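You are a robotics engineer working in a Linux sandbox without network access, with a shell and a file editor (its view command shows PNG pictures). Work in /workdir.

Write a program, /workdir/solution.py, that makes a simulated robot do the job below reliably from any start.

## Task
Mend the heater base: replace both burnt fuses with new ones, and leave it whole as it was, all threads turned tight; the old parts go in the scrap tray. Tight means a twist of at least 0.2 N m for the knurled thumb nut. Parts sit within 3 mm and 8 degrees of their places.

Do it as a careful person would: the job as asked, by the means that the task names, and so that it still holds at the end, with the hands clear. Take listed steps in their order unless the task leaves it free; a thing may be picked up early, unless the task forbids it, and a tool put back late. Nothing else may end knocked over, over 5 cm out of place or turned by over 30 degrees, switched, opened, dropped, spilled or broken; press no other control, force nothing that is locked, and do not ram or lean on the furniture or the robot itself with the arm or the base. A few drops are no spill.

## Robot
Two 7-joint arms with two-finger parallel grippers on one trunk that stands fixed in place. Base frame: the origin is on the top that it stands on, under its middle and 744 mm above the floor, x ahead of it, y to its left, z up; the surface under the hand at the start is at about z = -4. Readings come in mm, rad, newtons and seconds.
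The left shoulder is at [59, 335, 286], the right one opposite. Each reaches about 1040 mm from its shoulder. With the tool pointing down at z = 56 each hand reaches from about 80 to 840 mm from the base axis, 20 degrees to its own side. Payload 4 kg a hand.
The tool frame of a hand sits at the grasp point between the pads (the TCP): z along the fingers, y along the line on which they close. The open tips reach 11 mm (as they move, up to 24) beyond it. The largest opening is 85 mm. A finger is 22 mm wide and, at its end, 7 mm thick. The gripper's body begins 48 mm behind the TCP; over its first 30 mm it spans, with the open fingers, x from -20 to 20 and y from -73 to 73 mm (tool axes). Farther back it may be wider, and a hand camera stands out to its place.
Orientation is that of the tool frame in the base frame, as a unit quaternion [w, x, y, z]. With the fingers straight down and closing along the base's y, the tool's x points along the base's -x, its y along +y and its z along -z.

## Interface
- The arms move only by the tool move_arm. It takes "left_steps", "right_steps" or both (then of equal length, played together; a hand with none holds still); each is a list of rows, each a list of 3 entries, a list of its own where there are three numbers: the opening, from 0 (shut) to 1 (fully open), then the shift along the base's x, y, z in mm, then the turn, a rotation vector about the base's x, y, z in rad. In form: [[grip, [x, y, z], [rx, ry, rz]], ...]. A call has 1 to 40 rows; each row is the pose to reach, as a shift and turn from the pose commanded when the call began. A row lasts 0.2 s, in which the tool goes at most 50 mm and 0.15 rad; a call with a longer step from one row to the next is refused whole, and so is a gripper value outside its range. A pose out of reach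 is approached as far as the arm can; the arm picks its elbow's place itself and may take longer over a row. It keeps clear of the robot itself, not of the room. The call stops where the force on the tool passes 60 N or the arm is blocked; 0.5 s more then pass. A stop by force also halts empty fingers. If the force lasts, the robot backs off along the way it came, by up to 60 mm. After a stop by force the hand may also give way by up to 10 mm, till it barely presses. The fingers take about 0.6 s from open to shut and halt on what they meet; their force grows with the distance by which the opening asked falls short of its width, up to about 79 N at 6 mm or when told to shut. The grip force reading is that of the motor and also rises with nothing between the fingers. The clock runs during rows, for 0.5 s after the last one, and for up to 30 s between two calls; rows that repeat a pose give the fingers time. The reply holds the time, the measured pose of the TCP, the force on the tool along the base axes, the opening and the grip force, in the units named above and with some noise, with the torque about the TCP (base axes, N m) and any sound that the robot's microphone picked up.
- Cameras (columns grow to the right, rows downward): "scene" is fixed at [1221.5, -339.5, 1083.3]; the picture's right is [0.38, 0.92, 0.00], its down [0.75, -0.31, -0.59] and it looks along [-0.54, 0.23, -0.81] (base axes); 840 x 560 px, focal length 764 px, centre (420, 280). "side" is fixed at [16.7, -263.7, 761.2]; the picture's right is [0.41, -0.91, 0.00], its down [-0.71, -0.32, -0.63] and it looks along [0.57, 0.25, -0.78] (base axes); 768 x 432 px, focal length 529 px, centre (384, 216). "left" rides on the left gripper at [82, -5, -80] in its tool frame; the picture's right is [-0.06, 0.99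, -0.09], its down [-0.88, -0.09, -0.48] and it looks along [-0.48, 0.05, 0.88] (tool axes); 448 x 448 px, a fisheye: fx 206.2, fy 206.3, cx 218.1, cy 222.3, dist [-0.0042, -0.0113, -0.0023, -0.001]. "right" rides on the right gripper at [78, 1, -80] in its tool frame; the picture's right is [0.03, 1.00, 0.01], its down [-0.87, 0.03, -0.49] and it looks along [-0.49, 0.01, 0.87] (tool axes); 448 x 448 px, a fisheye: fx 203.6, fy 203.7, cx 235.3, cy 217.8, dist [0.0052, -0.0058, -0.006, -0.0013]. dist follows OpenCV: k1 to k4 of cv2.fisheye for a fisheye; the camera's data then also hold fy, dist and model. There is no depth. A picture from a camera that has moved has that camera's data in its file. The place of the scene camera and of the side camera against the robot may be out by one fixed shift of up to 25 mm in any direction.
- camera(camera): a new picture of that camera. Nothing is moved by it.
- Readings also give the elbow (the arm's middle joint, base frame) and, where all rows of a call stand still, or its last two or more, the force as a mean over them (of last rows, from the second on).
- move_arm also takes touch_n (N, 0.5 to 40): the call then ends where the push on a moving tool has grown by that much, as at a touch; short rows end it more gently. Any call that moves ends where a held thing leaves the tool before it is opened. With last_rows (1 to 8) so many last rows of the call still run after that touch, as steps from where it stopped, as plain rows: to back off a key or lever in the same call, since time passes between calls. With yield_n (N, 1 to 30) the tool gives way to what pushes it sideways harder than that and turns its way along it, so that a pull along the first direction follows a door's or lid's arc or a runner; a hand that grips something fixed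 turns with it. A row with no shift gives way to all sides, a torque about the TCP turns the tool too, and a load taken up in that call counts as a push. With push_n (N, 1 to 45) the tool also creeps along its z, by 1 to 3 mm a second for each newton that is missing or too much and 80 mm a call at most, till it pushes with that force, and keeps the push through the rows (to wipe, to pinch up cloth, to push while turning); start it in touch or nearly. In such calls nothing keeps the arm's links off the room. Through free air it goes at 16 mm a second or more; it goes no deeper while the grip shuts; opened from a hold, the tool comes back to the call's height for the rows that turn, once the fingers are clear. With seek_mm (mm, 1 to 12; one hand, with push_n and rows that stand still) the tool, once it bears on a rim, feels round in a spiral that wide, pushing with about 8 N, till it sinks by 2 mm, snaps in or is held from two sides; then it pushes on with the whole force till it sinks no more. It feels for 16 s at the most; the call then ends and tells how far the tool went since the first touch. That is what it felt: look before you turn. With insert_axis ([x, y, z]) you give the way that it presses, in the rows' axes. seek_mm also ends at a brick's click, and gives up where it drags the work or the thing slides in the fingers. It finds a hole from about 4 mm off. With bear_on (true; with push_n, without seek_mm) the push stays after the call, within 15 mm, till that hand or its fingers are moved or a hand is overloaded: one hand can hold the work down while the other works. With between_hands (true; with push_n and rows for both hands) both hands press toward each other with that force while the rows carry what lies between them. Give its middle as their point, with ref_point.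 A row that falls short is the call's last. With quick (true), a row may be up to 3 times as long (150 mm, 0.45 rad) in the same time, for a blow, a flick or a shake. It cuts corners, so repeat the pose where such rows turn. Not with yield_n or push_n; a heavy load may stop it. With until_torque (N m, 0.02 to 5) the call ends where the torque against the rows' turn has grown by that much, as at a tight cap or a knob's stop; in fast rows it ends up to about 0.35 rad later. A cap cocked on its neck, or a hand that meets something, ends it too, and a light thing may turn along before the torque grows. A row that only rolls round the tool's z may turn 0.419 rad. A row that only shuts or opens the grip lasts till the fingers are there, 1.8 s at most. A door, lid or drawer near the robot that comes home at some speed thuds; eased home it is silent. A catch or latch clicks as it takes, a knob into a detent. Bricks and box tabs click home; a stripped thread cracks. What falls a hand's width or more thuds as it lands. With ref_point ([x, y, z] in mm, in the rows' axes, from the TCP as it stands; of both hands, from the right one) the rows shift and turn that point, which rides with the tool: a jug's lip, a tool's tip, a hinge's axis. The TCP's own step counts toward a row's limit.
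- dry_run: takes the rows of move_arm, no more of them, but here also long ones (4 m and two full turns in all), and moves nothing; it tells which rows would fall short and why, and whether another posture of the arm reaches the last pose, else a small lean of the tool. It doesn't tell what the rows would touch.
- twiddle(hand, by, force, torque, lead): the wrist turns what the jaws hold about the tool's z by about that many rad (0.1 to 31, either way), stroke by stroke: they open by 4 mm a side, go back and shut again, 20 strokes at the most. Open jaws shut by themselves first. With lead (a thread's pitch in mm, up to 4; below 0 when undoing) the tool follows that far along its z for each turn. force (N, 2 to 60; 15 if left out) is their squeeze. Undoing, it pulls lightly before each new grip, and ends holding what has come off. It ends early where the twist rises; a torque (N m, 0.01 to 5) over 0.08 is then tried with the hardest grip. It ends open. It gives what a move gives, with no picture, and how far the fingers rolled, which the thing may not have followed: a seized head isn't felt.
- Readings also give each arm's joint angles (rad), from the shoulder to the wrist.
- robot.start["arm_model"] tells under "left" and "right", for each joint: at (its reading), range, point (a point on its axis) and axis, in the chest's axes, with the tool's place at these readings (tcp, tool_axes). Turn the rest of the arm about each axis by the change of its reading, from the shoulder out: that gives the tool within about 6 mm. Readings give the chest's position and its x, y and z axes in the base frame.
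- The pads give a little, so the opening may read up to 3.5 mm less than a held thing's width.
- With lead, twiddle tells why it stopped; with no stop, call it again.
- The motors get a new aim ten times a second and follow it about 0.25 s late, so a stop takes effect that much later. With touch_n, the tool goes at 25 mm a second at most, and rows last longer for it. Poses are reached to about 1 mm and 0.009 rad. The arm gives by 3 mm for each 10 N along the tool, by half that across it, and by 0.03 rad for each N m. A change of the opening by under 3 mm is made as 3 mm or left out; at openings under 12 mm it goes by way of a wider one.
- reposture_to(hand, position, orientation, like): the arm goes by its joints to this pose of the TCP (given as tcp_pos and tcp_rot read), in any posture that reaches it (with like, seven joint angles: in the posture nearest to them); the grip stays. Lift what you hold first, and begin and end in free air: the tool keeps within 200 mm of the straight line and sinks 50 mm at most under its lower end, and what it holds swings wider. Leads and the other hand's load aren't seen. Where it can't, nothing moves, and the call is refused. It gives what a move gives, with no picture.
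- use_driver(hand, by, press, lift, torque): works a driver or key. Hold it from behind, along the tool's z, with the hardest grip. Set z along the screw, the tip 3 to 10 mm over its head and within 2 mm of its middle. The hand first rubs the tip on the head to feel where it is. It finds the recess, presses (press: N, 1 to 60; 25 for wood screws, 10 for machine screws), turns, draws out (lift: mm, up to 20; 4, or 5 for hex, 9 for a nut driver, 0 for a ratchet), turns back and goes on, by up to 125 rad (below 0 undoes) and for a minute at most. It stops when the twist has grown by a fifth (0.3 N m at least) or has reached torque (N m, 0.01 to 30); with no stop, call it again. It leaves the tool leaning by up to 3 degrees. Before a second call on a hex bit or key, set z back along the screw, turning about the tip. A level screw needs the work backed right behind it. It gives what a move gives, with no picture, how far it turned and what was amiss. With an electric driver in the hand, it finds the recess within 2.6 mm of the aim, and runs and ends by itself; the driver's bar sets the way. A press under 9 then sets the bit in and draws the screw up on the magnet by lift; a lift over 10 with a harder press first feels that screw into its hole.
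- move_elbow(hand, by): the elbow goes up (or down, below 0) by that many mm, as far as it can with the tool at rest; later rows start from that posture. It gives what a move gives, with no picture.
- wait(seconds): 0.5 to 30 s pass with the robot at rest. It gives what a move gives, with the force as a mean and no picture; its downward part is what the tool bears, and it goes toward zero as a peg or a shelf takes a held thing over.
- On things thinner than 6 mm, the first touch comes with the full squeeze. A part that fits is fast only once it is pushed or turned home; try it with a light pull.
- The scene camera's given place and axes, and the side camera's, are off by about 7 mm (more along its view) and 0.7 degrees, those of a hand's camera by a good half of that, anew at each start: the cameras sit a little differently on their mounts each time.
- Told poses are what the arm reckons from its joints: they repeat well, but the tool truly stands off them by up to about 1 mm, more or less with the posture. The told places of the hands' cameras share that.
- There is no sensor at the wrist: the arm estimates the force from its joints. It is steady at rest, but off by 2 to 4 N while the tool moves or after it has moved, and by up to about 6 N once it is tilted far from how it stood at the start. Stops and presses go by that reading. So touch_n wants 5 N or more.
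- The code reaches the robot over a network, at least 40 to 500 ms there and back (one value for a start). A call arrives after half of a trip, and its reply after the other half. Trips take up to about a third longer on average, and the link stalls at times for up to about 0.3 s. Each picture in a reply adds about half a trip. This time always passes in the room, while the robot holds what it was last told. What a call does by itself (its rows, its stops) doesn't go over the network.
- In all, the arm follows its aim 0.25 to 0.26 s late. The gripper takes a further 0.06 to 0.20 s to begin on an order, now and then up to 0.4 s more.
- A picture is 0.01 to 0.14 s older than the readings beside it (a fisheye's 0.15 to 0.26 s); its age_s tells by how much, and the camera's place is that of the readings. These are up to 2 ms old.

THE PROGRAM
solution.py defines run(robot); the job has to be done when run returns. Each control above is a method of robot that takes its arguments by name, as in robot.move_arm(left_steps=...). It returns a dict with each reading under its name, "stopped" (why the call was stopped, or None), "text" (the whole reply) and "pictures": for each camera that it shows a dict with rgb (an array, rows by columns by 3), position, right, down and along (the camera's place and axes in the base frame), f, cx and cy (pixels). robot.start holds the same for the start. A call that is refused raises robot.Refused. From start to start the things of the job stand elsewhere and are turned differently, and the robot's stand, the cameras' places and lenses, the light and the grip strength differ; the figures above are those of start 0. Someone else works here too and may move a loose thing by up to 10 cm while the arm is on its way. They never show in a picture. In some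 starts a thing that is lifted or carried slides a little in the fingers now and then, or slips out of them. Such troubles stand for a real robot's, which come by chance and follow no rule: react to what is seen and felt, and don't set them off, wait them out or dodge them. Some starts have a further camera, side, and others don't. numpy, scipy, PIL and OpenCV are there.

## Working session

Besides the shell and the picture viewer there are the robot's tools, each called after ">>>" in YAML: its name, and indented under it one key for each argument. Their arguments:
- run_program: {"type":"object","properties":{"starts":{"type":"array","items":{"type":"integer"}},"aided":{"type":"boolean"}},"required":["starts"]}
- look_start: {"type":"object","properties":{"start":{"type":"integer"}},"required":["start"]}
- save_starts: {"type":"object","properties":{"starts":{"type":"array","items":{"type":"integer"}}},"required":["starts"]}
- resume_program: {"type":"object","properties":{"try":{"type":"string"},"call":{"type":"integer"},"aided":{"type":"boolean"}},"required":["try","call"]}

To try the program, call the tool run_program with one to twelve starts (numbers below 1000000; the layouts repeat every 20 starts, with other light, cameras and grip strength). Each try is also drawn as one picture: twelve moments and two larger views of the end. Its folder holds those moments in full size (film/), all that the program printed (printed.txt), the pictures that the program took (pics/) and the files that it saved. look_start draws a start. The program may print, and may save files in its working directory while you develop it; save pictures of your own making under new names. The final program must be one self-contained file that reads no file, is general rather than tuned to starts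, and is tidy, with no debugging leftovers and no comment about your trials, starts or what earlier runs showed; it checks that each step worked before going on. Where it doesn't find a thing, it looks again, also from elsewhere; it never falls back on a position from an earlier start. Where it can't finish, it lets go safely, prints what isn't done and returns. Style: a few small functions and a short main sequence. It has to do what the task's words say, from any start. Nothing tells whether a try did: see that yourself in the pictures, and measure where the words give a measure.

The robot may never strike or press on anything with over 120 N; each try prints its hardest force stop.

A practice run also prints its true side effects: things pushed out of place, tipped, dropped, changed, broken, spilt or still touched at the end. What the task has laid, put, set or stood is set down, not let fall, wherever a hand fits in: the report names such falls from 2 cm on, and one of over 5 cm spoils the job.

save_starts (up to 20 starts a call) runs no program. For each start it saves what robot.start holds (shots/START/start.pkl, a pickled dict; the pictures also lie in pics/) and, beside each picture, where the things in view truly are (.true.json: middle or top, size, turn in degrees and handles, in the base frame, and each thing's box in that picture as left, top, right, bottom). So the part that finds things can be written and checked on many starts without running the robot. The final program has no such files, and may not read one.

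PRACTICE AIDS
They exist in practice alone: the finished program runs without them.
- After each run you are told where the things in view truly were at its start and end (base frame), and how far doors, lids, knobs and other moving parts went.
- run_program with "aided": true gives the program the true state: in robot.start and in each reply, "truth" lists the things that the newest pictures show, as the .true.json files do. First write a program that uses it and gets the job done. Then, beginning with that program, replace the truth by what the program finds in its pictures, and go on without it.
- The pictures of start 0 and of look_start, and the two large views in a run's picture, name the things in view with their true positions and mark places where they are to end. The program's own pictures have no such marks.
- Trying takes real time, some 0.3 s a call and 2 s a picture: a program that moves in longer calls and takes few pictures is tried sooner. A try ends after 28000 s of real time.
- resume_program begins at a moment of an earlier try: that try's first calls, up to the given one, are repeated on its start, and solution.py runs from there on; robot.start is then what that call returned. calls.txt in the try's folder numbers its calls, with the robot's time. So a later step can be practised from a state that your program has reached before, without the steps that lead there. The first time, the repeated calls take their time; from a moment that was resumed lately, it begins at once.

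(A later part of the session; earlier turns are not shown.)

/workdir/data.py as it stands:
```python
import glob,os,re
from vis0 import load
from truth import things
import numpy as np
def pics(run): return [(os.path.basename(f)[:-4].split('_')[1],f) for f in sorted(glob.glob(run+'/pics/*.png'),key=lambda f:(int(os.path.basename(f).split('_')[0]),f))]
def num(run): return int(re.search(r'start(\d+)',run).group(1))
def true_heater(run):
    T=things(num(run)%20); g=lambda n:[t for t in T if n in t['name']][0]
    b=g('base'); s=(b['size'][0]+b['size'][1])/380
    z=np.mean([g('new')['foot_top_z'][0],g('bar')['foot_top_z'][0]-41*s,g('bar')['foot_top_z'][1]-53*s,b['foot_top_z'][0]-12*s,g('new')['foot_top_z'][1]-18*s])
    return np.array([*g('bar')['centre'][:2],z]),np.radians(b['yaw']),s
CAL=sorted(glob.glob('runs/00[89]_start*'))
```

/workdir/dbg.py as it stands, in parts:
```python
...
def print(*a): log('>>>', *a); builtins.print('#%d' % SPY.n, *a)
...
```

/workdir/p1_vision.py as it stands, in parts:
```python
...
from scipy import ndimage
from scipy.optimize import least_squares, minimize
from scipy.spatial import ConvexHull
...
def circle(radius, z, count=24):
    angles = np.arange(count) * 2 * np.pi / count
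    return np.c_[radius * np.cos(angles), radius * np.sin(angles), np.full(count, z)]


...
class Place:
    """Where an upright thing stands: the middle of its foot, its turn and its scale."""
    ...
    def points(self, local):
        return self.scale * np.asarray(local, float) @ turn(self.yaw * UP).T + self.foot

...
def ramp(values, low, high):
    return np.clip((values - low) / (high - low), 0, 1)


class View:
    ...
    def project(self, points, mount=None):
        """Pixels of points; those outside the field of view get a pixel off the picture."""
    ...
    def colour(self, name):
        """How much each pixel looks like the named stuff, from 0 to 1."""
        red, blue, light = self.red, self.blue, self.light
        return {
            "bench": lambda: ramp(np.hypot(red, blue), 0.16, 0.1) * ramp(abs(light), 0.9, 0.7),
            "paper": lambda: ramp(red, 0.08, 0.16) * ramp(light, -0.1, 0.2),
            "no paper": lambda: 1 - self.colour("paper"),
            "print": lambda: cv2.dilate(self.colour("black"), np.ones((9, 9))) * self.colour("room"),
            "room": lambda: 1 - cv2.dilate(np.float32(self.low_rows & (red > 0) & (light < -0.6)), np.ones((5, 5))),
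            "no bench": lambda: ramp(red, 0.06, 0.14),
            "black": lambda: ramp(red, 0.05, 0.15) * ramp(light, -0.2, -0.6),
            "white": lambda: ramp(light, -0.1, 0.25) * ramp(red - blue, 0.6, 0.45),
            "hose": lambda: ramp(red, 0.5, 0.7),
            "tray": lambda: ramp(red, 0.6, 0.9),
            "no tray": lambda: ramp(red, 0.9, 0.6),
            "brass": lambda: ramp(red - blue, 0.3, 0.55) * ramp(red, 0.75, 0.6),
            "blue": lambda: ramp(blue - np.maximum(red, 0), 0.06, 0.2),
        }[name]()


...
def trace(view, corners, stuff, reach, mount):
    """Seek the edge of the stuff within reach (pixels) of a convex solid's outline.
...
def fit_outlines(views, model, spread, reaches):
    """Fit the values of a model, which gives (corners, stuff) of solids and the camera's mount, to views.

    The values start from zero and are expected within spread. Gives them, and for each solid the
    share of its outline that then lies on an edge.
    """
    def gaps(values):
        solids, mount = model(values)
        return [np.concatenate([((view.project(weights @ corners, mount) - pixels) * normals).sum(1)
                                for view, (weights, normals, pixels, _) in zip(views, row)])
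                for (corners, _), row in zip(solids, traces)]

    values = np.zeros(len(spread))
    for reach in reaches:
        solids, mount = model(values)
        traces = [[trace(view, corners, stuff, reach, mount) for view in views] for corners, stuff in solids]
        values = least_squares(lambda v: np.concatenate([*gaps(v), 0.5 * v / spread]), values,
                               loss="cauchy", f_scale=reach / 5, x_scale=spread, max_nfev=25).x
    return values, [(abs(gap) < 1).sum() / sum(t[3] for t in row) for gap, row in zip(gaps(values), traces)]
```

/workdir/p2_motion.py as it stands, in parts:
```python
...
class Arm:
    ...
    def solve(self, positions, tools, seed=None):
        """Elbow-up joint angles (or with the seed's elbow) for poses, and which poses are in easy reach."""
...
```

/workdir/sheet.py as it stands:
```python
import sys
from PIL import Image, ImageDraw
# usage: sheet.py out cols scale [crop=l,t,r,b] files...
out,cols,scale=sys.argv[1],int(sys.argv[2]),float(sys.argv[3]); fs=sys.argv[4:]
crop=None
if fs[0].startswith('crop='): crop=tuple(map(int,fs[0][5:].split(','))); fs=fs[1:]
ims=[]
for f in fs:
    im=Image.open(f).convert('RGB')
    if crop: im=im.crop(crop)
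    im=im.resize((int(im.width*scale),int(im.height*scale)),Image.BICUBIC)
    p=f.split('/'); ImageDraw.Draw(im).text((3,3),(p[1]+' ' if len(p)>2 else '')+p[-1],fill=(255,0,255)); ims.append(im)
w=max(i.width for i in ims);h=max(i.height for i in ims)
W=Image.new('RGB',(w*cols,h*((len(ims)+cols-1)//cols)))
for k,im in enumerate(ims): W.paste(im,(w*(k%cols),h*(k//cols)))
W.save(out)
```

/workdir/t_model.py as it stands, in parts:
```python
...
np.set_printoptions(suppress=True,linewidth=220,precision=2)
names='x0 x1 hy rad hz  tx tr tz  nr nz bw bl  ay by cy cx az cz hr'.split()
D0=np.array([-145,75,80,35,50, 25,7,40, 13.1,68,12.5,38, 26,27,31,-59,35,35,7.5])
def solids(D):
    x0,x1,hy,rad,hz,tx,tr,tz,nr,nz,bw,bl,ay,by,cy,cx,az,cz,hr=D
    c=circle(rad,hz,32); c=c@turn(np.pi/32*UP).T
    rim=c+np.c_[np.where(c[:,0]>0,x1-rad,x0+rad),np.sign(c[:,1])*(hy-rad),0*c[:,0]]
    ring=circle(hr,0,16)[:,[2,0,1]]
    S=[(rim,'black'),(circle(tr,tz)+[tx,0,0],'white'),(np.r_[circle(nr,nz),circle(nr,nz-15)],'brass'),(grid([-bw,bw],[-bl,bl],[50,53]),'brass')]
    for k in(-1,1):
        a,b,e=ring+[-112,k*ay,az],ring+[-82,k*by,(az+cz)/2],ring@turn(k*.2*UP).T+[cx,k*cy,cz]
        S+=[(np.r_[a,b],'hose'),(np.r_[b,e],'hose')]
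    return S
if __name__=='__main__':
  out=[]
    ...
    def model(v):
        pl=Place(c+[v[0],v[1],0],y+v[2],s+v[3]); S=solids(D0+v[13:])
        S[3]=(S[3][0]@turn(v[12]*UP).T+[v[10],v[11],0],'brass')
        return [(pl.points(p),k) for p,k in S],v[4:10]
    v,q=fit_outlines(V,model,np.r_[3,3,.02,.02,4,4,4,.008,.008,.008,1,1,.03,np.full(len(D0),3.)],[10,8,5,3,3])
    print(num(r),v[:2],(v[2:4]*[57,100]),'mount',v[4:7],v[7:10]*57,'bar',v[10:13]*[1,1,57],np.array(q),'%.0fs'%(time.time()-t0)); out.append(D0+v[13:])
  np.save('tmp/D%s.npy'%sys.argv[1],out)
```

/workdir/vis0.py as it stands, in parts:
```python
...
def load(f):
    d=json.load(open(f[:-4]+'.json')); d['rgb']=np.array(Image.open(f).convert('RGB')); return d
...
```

```bash
cd /workdir && sed -i 's/^D0=.*/D0=np.array([-144,74,79,34.5,41, 29,7.9,32, 13.3,68,12.4,37.6, 27.2,28.7,32.3,-60.6,28,29,7.9])/; s/np.r_\[3,3,.02,.02,4,4,4/np.r_[3,3,.02,.0002,4,4,4/' t_model.py && python3 - <<'EOF'
s=open('/workdir/t_model.py').read()
s=s.replace("    print(num(r)","""    S,m=model(v); from PIL import Image
    ims=[]
    for w in V[3:]:
        u0=w.project(Place(c,y,s).points([0,0,50]),m).astype(int)-50
        im=cv2.resize(np.uint8(w.rgb)[u0[1]:u0[1]+100,u0[0]:u0[0]+100],None,fx=5,fy=5,interpolation=cv2.INTER_CUBIC)
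        for p,k in S:
            W,n,px,_=trace(w,p,k,3,m)
            for u in px: cv2.circle(im,tuple(np.rint((u-u0+.5)*5-.5).astype(int)),2,(255,0,255),-1)
            for u in w.project(p,m): cv2.circle(im,tuple(np.rint((u-u0+.5)*5-.5).astype(int)),1,(0,255,255),-1)
        ims.append(im)
    Image.fromarray(np.hstack(ims)).save('tmp/m%d.png'%num(r))
    print(num(r)""")
open('/workdir/t_model.py','w').write(s)
EOF
(python3 t_model.py 0 > tmp/s1.txt & python3 t_model.py 1 > tmp/s2.txt; wait); cat tmp/s1.txt tmp/s2.txt; python3 -c "
import numpy as np
from t_model import names
D=np.r_[np.load('tmp/D0.npy'),np.load('tmp/D1.npy')]
print(*['%s %.2f(%.2f)'%x for x in zip(names,np.median(D,0),D.std(0))])"; python3 sheet.py tmp/a.png 1 1 tmp/m0.png tmp/m2.png
```

```text
0 [ 0.59 -0.1 ] [ 0.06 -3.96] mount [ -2.44   3.63 -10.74] [-0.25 -0.38 -0.23] bar [0.04 0.75 0.02] [0.71 0.8  0.28 0.63 0.78 0.58 0.75 0.6 ] 16s
1 [-0.16  0.28] [ 0.43 -4.41] mount [-4.91  0.19  0.5 ] [-0.5  -0.24 -0.  ] bar [ 0.05 -0.02  0.06] [0.76 0.77 0.31 0.61 0.69 0.6  0.77 0.59] 12s
12 [ 1.12 -0.72] [-0.37 -3.84] mount [-3.81 -0.21 -5.59] [ 0.42 -0.37 -0.13] bar [-0.21  0.16  0.01] [0.7  0.76 0.28 0.64 0.76 0.61 0.72 0.62] 14s
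16 [0.26 1.04] [-0.42 -3.8 ] mount [  2.52   2.58 -15.93] [ 0.04  0.05 -0.85] bar [0.05 0.05 0.03] [0.72 0.91 0.29 0.61 0.74 0.61 0.75 0.66] 11s
4 [-0.45  0.45] [ 0.16 -3.8 ] mount [-2.71  0.16 -6.68] [-0.08  0.02  0.35] bar [-0.14 -0.03  0.17] [0.69 0.79 0.3  0.65 0.73 0.62 0.8  0.6 ] 8s
8 [-0.63  0.42] [-0.62 -3.21] mount [ 1.78  1.52 -4.1 ] [-0.27 -0.15 -0.16] bar [-0.55  0.25  0.02] [0.61 0.78 0.24 0.66 0.7  0.56 0.76 0.59] 16s
10 [-0.68 -0.61] [ 0.4  -3.15] mount [-2.75  2.75  1.07] [ 0.05  0.23 -0.32] bar [-0.75 -0.05 -0.16] [0.72 0.8  0.28 0.65 0.75 0.62 0.77 0.6 ] 10s
15 [0.65 0.01] [-0.18 -3.78] mount [0.96 2.19 0.26] [-0.03  0.29  0.08] bar [-0.05  0.26 -0.11] [0.72 0.78 0.3  0.61 0.79 0.62 0.71 0.66] 11s
2 [-0.66 -0.56] [-0.08 -1.86] mount [ 0.22  1.42 -4.97] [-0.05  0.16  0.07] bar [-2.08  0.05 -0.04] [0.67 0.78 0.25 0.69 0.75 0.6  0.71 0.6 ] 14s
7 [-1.24  0.48] [-0.25 -3.62] mount [-0.7   2.85 -4.22] [-0.16 -0.4  -0.06] bar [-0.42  0.01 -0.01] [0.7  0.97 0.25 0.69 0.78 0.65 0.77 0.68] 9s
x0 -149.22(0.28) x1 76.57(0.99) hy 81.99(0.49) rad 35.75(0.56) hz 38.70(0.58) tx 30.00(0.75) tr 8.23(0.17) tz 29.80(0.35) nr 13.93(0.87) nz 67.36(1.98) bw 12.73(0.16) bl 38.71(0.35) ay 28.33(0.13) by 29.81(0.11) cy 33.57(0.18) cx -63.01(0.23) az 25.75(0.44) cz 26.85(0.27) hr 8.19(0.06)
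```

View /workdir/tmp/a.png

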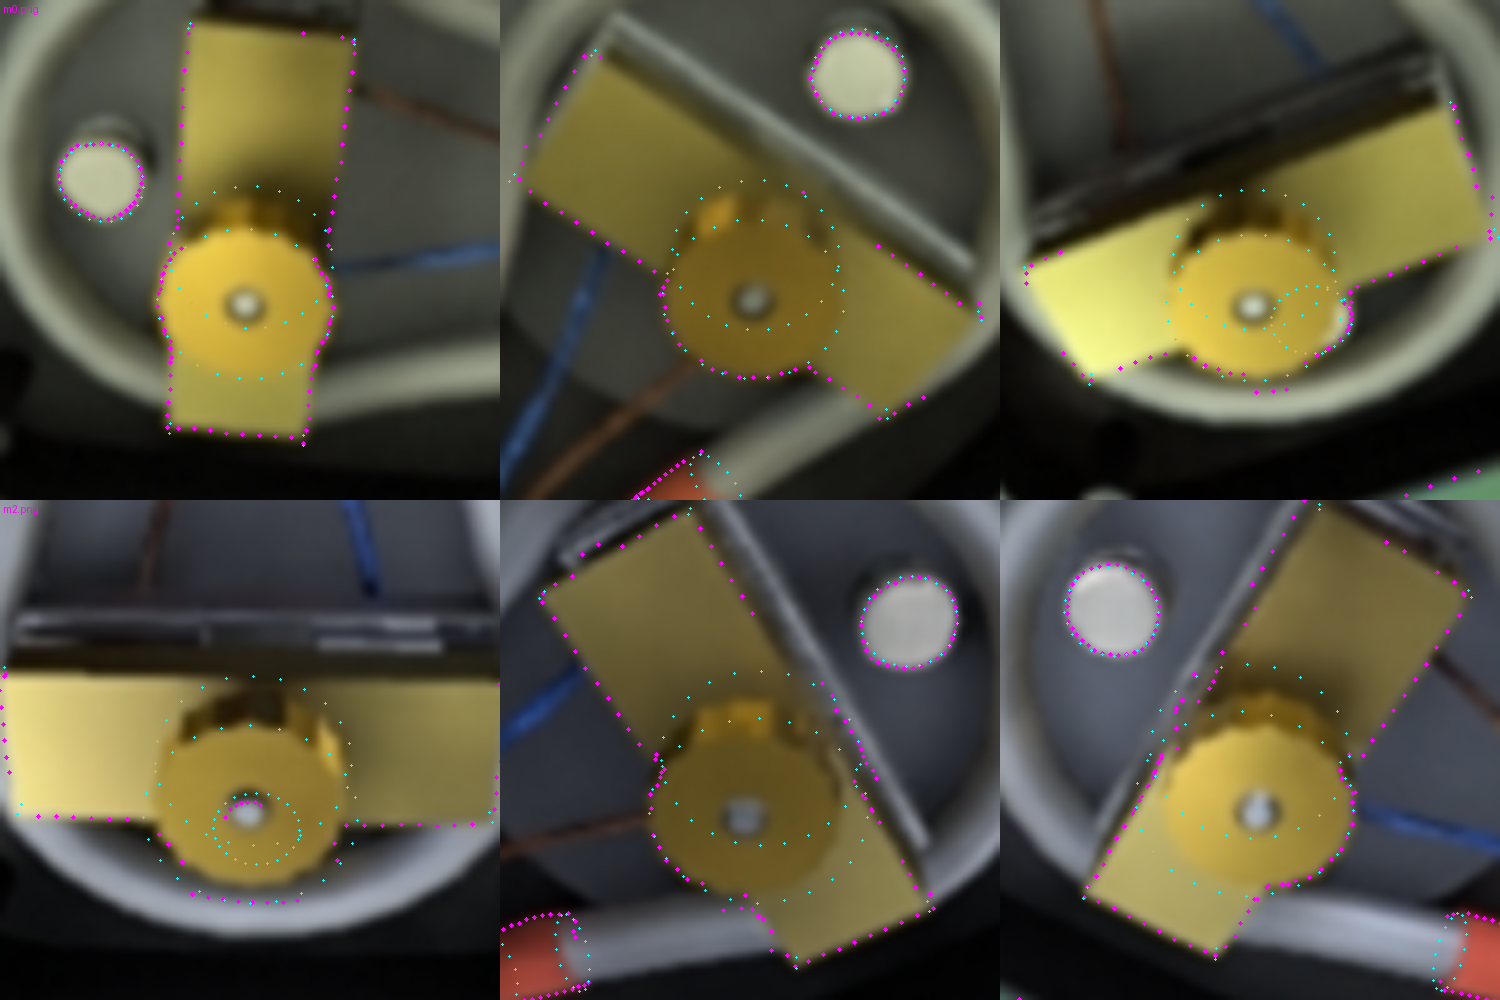

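```bash
cd /workdir && python3 - <<'EOF'
s=open('p1_vision.py').read()
a=s.index('        values = least_squares('); b=s.index('    return values, [(abs(gap)')
s=s[:a]+'''        gap, step = np.concatenate(gaps(values)), np.zeros(len(values))
        slopes = np.stack([(np.concatenate(gaps(values + nudge / 100)) - gap) * 100 for nudge in np.diag(spread)], 1)
        for _ in range(20):
            trusted = slopes.T / (1 + ((gap + slopes @ step) * 5 / reach) ** 2)
            step = np.linalg.solve(trusted @ slopes + np.eye(len(step)), -trusted @ gap - values / spread)
        values = values + step * spread
'''+s[b:]
s=s.replace("from scipy.optimize import least_squares, minimize","from scipy.optimize import minimize")
s=s.replace('''ramp(red, 0.75, 0.6),
''','''ramp(red, 0.8, 0.65) * ramp(light, -1.2, -0.8),
            "hole": lambda: ramp(cv2.dilate(red - blue, np.ones((15, 15))) - (red - blue), 0.1, 0.5),
''')
open('p1_vision.py','w').write(s)
s=open('t_model.py').read()
s=s.replace("az cz hr'","az cz hr kr'").replace("28,29,7.9])","28,29,7.9,3.3])").replace("az,cz,hr=D","az,cz,hr,kr=D").replace("    return S\n","    return S+[(circle(kr,nz),'hole')]\n")
open('t_model.py','w').write(s)
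EOF
(python3 t_model.py 0 > tmp/s1.txt & python3 t_model.py 1 > tmp/s2.txt; wait); cat tmp/s1.txt tmp/s2.txt; python3 -c "
import numpy as np
from t_model import names
D=np.r_[np.load('tmp/D0.npy'),np.load('tmp/D1.npy')]
print(*['%s %.2f(%.2f)'%x for x in zip(names,np.median(D,0),D.std(0))]); print(D[:,9])"
```

```text
0 [ 0.91 -0.04] [ 0.1  -0.01] mount [-2.41  3.26 -5.9 ] [ 0.  -0.4 -0.2] bar [-0.18  0.65 -0.05] [0.69 0.82 0.29 0.7  0.67 0.64 0.64 0.65 0.67] 3s
1 [-0.42  0.16] [ 0.38 -0.  ] mount [-5.16  0.04  3.73] [-0.36 -0.2  -0.05] bar [-0.08  0.01  0.12] [0.75 0.77 0.32 0.65 0.55 0.62 0.63 0.64 0.88] 1s
12 [ 1.92 -0.89] [-0.34 -0.01] mount [-3.55 -0.56 -2.12] [ 0.56 -0.39 -0.12] bar [-0.88  0.16 -0.05] [0.68 0.77 0.24 0.73 0.68 0.65 0.62 0.63 0.8 ] 2s
16 [-0.05  1.  ] [ 0.24 -0.  ] mount [  3.44   2.49 -12.5 ] [ 0.15 -0.21 -0.25] bar [-0.19  0.14  0.02] [0.7  0.92 0.29 0.7  0.62 0.64 0.62 0.68 0.8 ] 4s
4 [-0.62  0.27] [-0.04 -0.  ] mount [-3.21 -0.09 -3.45] [0.04 0.1  0.18] bar [-0.34 -0.04  0.19] [0.69 0.78 0.32 0.72 0.58 0.64 0.64 0.66 0.8 ] 3s
8 [-0.69  0.25] [-0.51 -0.  ] mount [1.77 1.86 0.85] [ 0.06 -0.17 -0.05] bar [-0.72  0.23  0.05] [0.6  0.78 0.25 0.74 0.67 0.58 0.71 0.63 0.78] 3s
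10 [-1.28 -1.13] [ 0.64 -0.01] mount [-2.58  2.84  5.  ] [ 0.23  0.13 -0.08] bar [-1.45 -0.04 -0.13] [0.7  0.81 0.24 0.7  0.71 0.62 0.71 0.62 0.76] 2s
15 [ 0.63 -0.08] [-0.14 -0.  ] mount [1.19 1.71 3.33] [0.1  0.23 0.11] bar [-0.05  0.27 -0.05] [0.7  0.78 0.31 0.65 0.61 0.64 0.56 0.67 0.79] 2s
2 [-0.42 -0.23] [-0.05 -0.01] mount [ 0.28  1.68 -2.76] [0.08 0.15 0.07] bar [-1.54  0.03 -0.04] [0.64 0.78 0.22 0.72 0.71 0.62 0.69 0.62 0.59] 4s
7 [-0.84  0.55] [-0.26 -0.  ] mount [-0.72  2.75 -0.99] [-0.04 -0.42 -0.08] bar [ 0.01  0.04 -0.01] [0.68 0.99 0.28 0.72 0.61 0.66 0.61 0.71 0.91] 3s
x0 -144.99(0.88) x1 73.86(0.42) hy 79.69(0.55) rad 34.92(0.97) hz 39.49(0.66) tx 28.82(0.49) tr 8.01(0.13) tz 30.33(0.46) nr 13.52(0.48) nz 67.22(0.68) bw 12.29(0.09) bl 37.62(0.27) ay 27.71(0.12) by 28.75(0.22) cy 32.51(0.11) cx -61.56(0.62) az 25.43(0.64) cz 28.03(0.26) hr 7.94(0.07) kr 1.89(0.23)
[68.15 67.33 66.81 67.64 67.11 66.49 66.2  68.09 66.99 68.22]
```

```bash
cd /workdir && ls && cat p1_vision.py
```

```text
data.py
dbg.py
e1.py
e2.py
e3.py
e4.py
e5.py
explib.py
p1_vision.py
p2_motion.py
pics
runs
sheet.py
shots
solution.py
start0
t_model.py
t_survey.py
tmp
truth.py
vis0.py
"""Replace both burnt fuses of the heater base and close it up again.

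Lengths are in mm and angles in rad. The sizes of the heater's parts are nominal; the scale that
applies is measured. The heater's own frame has its origin on the bench under the stud, x towards
the bend of the tube and y along the clamp bar.
"""
from dataclasses import dataclass, replace

import cv2
import numpy as np
from scipy import ndimage
from scipy.optimize import minimize
from scipy.spatial import ConvexHull
from scipy.spatial.transform import Rotation

UP = np.array([0.0, 0.0, 1.0])
HANDS = ("left", "right")


class Trouble(Exception):
    """A step that did not work."""


# ---------------------------------------------------------------- geometry

def turn(vector):
    return Rotation.from_rotvec(vector).as_matrix()


def wrapped(angle, period=2 * np.pi):
    return (angle + period / 2) % period - period / 2


def grid(xs, ys, zs):
    return np.stack(np.meshgrid(xs, ys, zs, indexing="ij"), -1).reshape(-1, 3).astype(float)


def circle(radius, z, count=24):
    angles = np.arange(count) * 2 * np.pi / count
    return np.c_[radius * np.cos(angles), radius * np.sin(angles), np.full(count, z)]


@dataclass
class Place:
    """Where an upright thing stands: the middle of its foot, its turn and its scale."""
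    foot: np.ndarray
    yaw: float = 0.0
    scale: float = 1.0

    def points(self, local):
        return self.scale * np.asarray(local, float) @ turn(self.yaw * UP).T + self.foot

    def local(self, points):
        return (points - self.foot) @ turn(self.yaw * UP) / self.scale

    def at(self, local):
        return replace(self, foot=self.points(local))


# ---------------------------------------------------------------- pictures

def ramp(values, low, high):
    return np.clip((values - low) / (high - low), 0, 1)


class View:
    """A picture with its camera. Colours are reckoned against that of the bench top."""

    def __init__(self, name, picture, mount=np.zeros(6)):
        self.on_hand = name in HANDS
        self.mount = mount
        self.position = np.array(picture["position"], float)
        self.axes = np.array([picture[key] for key in ("right", "down", "along")], float)
        self.focal = np.array([picture["f"], picture.get("fy", picture["f"])])
        self.centre = np.array([picture["cx"], picture["cy"]])
        self.fisheye = np.r_[1, picture["dist"]] if picture.get("model") == "fisheye" else None
        self.rgb = cv2.GaussianBlur(np.float32(picture["rgb"]), (0, 0), 0.7)
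        logs = np.log(self.rgb + 8)
        tones = np.dstack([logs[..., 0] - logs[..., 1], logs[..., 2] - logs[..., 1], logs[..., 1]])
        self.low_rows = self.on_hand & (np.arange(len(logs))[:, None] > picture["cy"] + 20)
        self.red, self.blue, self.light = np.moveaxis(tones - self.bench_tone(tones), 2, 0).copy()

    def bench_tone(self, tones):
        reach = min(450, 1.2 * self.position[2])
        steps = np.linspace(-reach, reach, 70)
        spots = grid(steps, steps, 0) + ([*self.position[:2], 0] if self.on_hand else [400, 0, 0])
        seen = np.stack([self.sample(tones[..., k], spots) for k in range(3)], 1)
        green = seen[(seen[:, 0] < -0.08) & (seen[:, 0] > -0.55) & (seen[:, 1] < 0.16) & (seen[:, 2] > 4)]
        return np.float32(np.median(green, 0) if len(green) > 20 else [-0.23, -0.1, 4.8])

    def project(self, points, mount=None):
        """Pixels of points; those outside the field of view get a pixel off the picture."""
        mount = self.mount if mount is None else mount
        rays = ((points - self.position) @ self.axes.T + mount[:3]) @ turn(mount[3:]).T
        across = np.hypot(rays[..., 0], rays[..., 1]) + 1e-9
        angle = np.arctan2(across, rays[..., 2])
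        bent = np.tan(angle) if self.fisheye is None else angle * np.polyval(self.fisheye[::-1], angle ** 2)
        pixels = self.centre + self.focal * rays[..., :2] * (bent / across)[..., None]
        return np.where((angle < 1.05)[..., None], pixels, -99.0)

    def sample(self, image, points):
        pixels = self.project(points)
        return ndimage.map_coordinates(image, [pixels[..., 1], pixels[..., 0]], order=1)

    def colour(self, name):
        """How much each pixel looks like the named stuff, from 0 to 1."""
        red, blue, light = self.red, self.blue, self.light
        return {
            "bench": lambda: ramp(np.hypot(red, blue), 0.16, 0.1) * ramp(abs(light), 0.9, 0.7),
            "paper": lambda: ramp(red, 0.08, 0.16) * ramp(light, -0.1, 0.2),
            "no paper": lambda: 1 - self.colour("paper"),
            "print": lambda: cv2.dilate(self.colour("black"), np.ones((9, 9))) * self.colour("room"),
            "room": lambda: 1 - cv2.dilate(np.float32(self.low_rows & (red > 0) & (light < -0.6)), np.ones((5, 5))),
            "no bench": lambda: ramp(red, 0.06, 0.14),
            "black": lambda: ramp(red, 0.05, 0.15) * ramp(light, -0.2, -0.6),
            "white": lambda: ramp(light, -0.1, 0.25) * ramp(red - blue, 0.6, 0.45),
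            "hose": lambda: ramp(red, 0.5, 0.7),
            "tray": lambda: ramp(red, 0.6, 0.9),
            "no tray": lambda: ramp(red, 0.9, 0.6),
            "brass": lambda: ramp(red - blue, 0.3, 0.55) * ramp(red, 0.8, 0.65) * ramp(light, -1.2, -0.8),
            "hole": lambda: ramp(cv2.dilate(red - blue, np.ones((15, 15))) - (red - blue), 0.1, 0.5),
            "blue": lambda: ramp(blue - np.maximum(red, 0), 0.06, 0.2),
        }[name]()


# ---------------------------------------------------------------- the large things

LEAFLET_HALF, LEAFLET_HEIGHT, LEAFLET_DEPTH, LEAFLET_LEAN = 210, 265, 192, 0.466


def on_leaflet(xs, z):
    return grid(xs, LEAFLET_LEAN * z, z)


# A pattern lists (stuff, level sets of points that show it, least credit).
ACROSS_LEAFLET = np.linspace(-195, 195, 14)
LEAFLET = [
    ("no bench", [on_leaflet(ACROSS_LEAFLET, z) for z in (12, 90, 170, 250)], 0.0),
    ("paper", [on_leaflet(ACROSS_LEAFLET, z) for z in (12, 90, 170, 250)], 0.1),
    ("no paper", [on_leaflet([-235, 235], z) for z in (30, 120, 210)] + [on_leaflet([-150, 0, 150], 295)], 0.0),
    ("bench", [grid(ACROSS_LEAFLET, -18, 0)], 0.1),
    ("print", [on_leaflet([-155, -115], 168), on_leaflet([-20, 20, 100, 170], 58)], 0.15),
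]
HEATER = [
    ("hose", [np.r_[grid([-106, -94], [-27, 27], 33), grid([-82, -70], [-31, 31], 33)]], 0.05),
    ("brass", [grid([-7, 7], np.linspace(-31, 31, 6), 53)], 0.2),
    ("black", [np.r_[grid(np.linspace(-115, 45, 7), [-74, 74], 45), grid([-139, 69], [-45, 0, 45], 45)]], 0.05),
    ("blue", [np.r_[grid([-60, -35, -10], [-88, 88], 26), grid([-153, 83], [-14, 14], 26)]], 0.5),
]
TRAY = [
    ("tray", [grid(np.linspace(-46, 46, 5), np.linspace(-60, 60, 6), 25)], 0.0),
    ("no tray", [np.r_[grid([-66, 66], np.linspace(-60, 60, 5), 25), grid([-40, 0, 40], [-82, 82], 25)]], 0.0),
]
CELL = 8
FIELD = np.stack(np.meshgrid(np.arange(-200.0, 1100, CELL), np.arange(-800.0, 850, CELL), [0.0],
                             indexing="ij"), -1)[:, :, 0]


def pattern_map(view, pattern, yaws):
    """How well the pattern fits the view, for each turn and each cell of the field."""
    scores = np.ones((len(yaws), *FIELD.shape[:2]), np.float32)
    rows, columns = FIELD.shape[:2]
    for stuff, levels, credit in pattern:
        image, total = view.colour(stuff), np.zeros_like(scores)
        for points in levels:
            flat = np.pad(cv2.blur(view.sample(image, FIELD + points[0, 2] * UP), (2, 2)), 40)
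            for k, yaw in enumerate(yaws):
                for i, j, _ in np.rint(points @ turn(yaw * UP).T / CELL).astype(int) + 40:
                    total[k] += flat[i:i + rows, j:j + columns]
        scores *= (credit + total / sum(map(len, levels))) / (1 + credit)
    return scores


def refine(views, pattern, place):
    """The place near the given one at which the pattern fits best, and how well it fits there."""
    clear = [view.colour("room") for view in views]
    images = [[cv2.GaussianBlur(view.colour(stuff), (0, 0), 2) * seen for view, seen in zip(views, clear)]
              for stuff, _, _ in pattern]

    def moved(change):
        scale = np.clip(place.scale + change[3] / 200, 0.88, 1.14)
        return Place(place.foot + [*change[:2], 0], place.yaw + change[2] / 100, scale)

    def total(layers, points):
        return sum(view.sample(layer, points).sum() for view, layer in zip(views, layers))

    def misfit(change):
        fit = -1.0
        for layers, (_, levels, credit) in zip(images, pattern):
            points = moved(change).points(np.vstack(levels))
            fit *= (credit + total(layers, points) / (total(clear, points) + 0.1 * len(points))) / (1 + credit)
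        return fit

    best = minimize(misfit, np.zeros(4), method="Nelder-Mead",
                    options={"initial_simplex": 10 * np.eye(5, 4) - 2, "xatol": 0.3, "fatol": 1e-3})
    return moved(best.x), -best.fun


def search(views, pattern):
    """The best place for a pattern and its score. Hand cameras have the last word: they are placed better."""
    yaws = np.radians(np.arange(0, 360, 6))
    maps = [pattern_map(view, pattern, yaws) for view in views]
    total = sum(scores if view.on_hand else 0.2 * scores + 0.8 * ndimage.maximum_filter(scores, (1, 7, 7))
                for view, scores in zip(views, maps))
    best = np.unravel_index(total.argmax(), total.shape)
    near = [view for view, scores in zip(views, maps) if view.on_hand and scores[best] > 0.1]
    return refine(near or views, pattern, Place(FIELD[best[1:]], yaws[best[0]]))[0], total[best]


# ---------------------------------------------------------------- fitting outlines

def trace(view, corners, stuff, reach, mount):
    """Seek the edge of the stuff within reach (pixels) of a convex solid's outline.

    Gives the outline points that have one (as weights on the corners), their outward normals,
    the edge's pixels, and how many points were tried.
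    """
    rays = corners - view.position
    ring = ConvexHull(rays[:, :2] / rays[:, 2:]).vertices
    ring = np.r_[ring, ring[0]]
    run_up = np.r_[0, np.linalg.norm(np.diff(corners[ring], axis=0), axis=1).cumsum()]
    stations = np.linspace(0, run_up[-1], int(5 * run_up[-1] ** 0.5), endpoint=False) + 0.7
    weights, ahead = (np.stack([np.interp(stations + lead, run_up, ring == k) for k in range(len(corners))], 1)
                      for lead in (0, 0.05))
    pixels = view.project(weights @ corners, mount)
    normals = (view.project(ahead @ corners, mount) - pixels) @ [[0, 1], [-1, 0]]
    normals /= np.linalg.norm(normals, axis=1, keepdims=True) + 1e-9
    offsets = np.arange(-reach - 3, reach + 3.1, 0.5)
    spots = np.moveaxis(pixels[:, None] + offsets[:, None] * normals[:, None], 2, 0)[::-1]
    colours = np.stack([ndimage.map_coordinates(view.rgb[..., k], spots, order=1) for k in range(3)], 2)
    slope = np.linalg.norm(ndimage.gaussian_filter1d(colours, 1.2, axis=1, order=1), axis=2)
    likeness = ndimage.map_coordinates(view.colour(stuff), spots, order=1, cval=np.nan)
    drop = np.nan_to_num(likeness[:, :-12] - likeness[:, 12:])
    rows, best = np.arange(len(pixels)), (slope[:, 6:-6] * (drop > 0.4)).argmax(1)
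    before, peak, after = (slope[rows, best + k] for k in (5, 6, 7))
    found = (drop[rows, best] > 0.4) & (peak > before) & (peak >= after)
    offset = offsets[best + 6] + 0.25 * (before - after) / np.minimum(before + after - 2 * peak, -1e-6)
    return weights[found], normals[found], (pixels + offset[:, None] * normals)[found], len(pixels)


def fit_outlines(views, model, spread, reaches):
    """Fit the values of a model, which gives (corners, stuff) of solids and the camera's mount, to views.

    The values start from zero and are expected within spread. Gives them, and for each solid the
    share of its outline that then lies on an edge.
    """
    def gaps(values):
        solids, mount = model(values)
        return [np.concatenate([((view.project(weights @ corners, mount) - pixels) * normals).sum(1)
                                for view, (weights, normals, pixels, _) in zip(views, row)])
                for (corners, _), row in zip(solids, traces)]

    values = np.zeros(len(spread))
    for reach in reaches:
        solids, mount = model(values)
        traces = [[trace(view, corners, stuff, reach, mount) for view in views] for corners, stuff in solids]
        gap, step = np.concatenate(gaps(values)), np.zeros(len(values))
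        slopes = np.stack([(np.concatenate(gaps(values + nudge / 100)) - gap) * 100 for nudge in np.diag(spread)], 1)
        for _ in range(20):
            trusted = slopes.T / (1 + ((gap + slopes @ step) * 5 / reach) ** 2)
            step = np.linalg.solve(trusted @ slopes + np.eye(len(step)), -trusted @ gap - values / spread)
        values = values + step * spread
    return values, [(abs(gap) < 1).sum() / sum(t[3] for t in row) for gap, row in zip(gaps(values), traces)]
```

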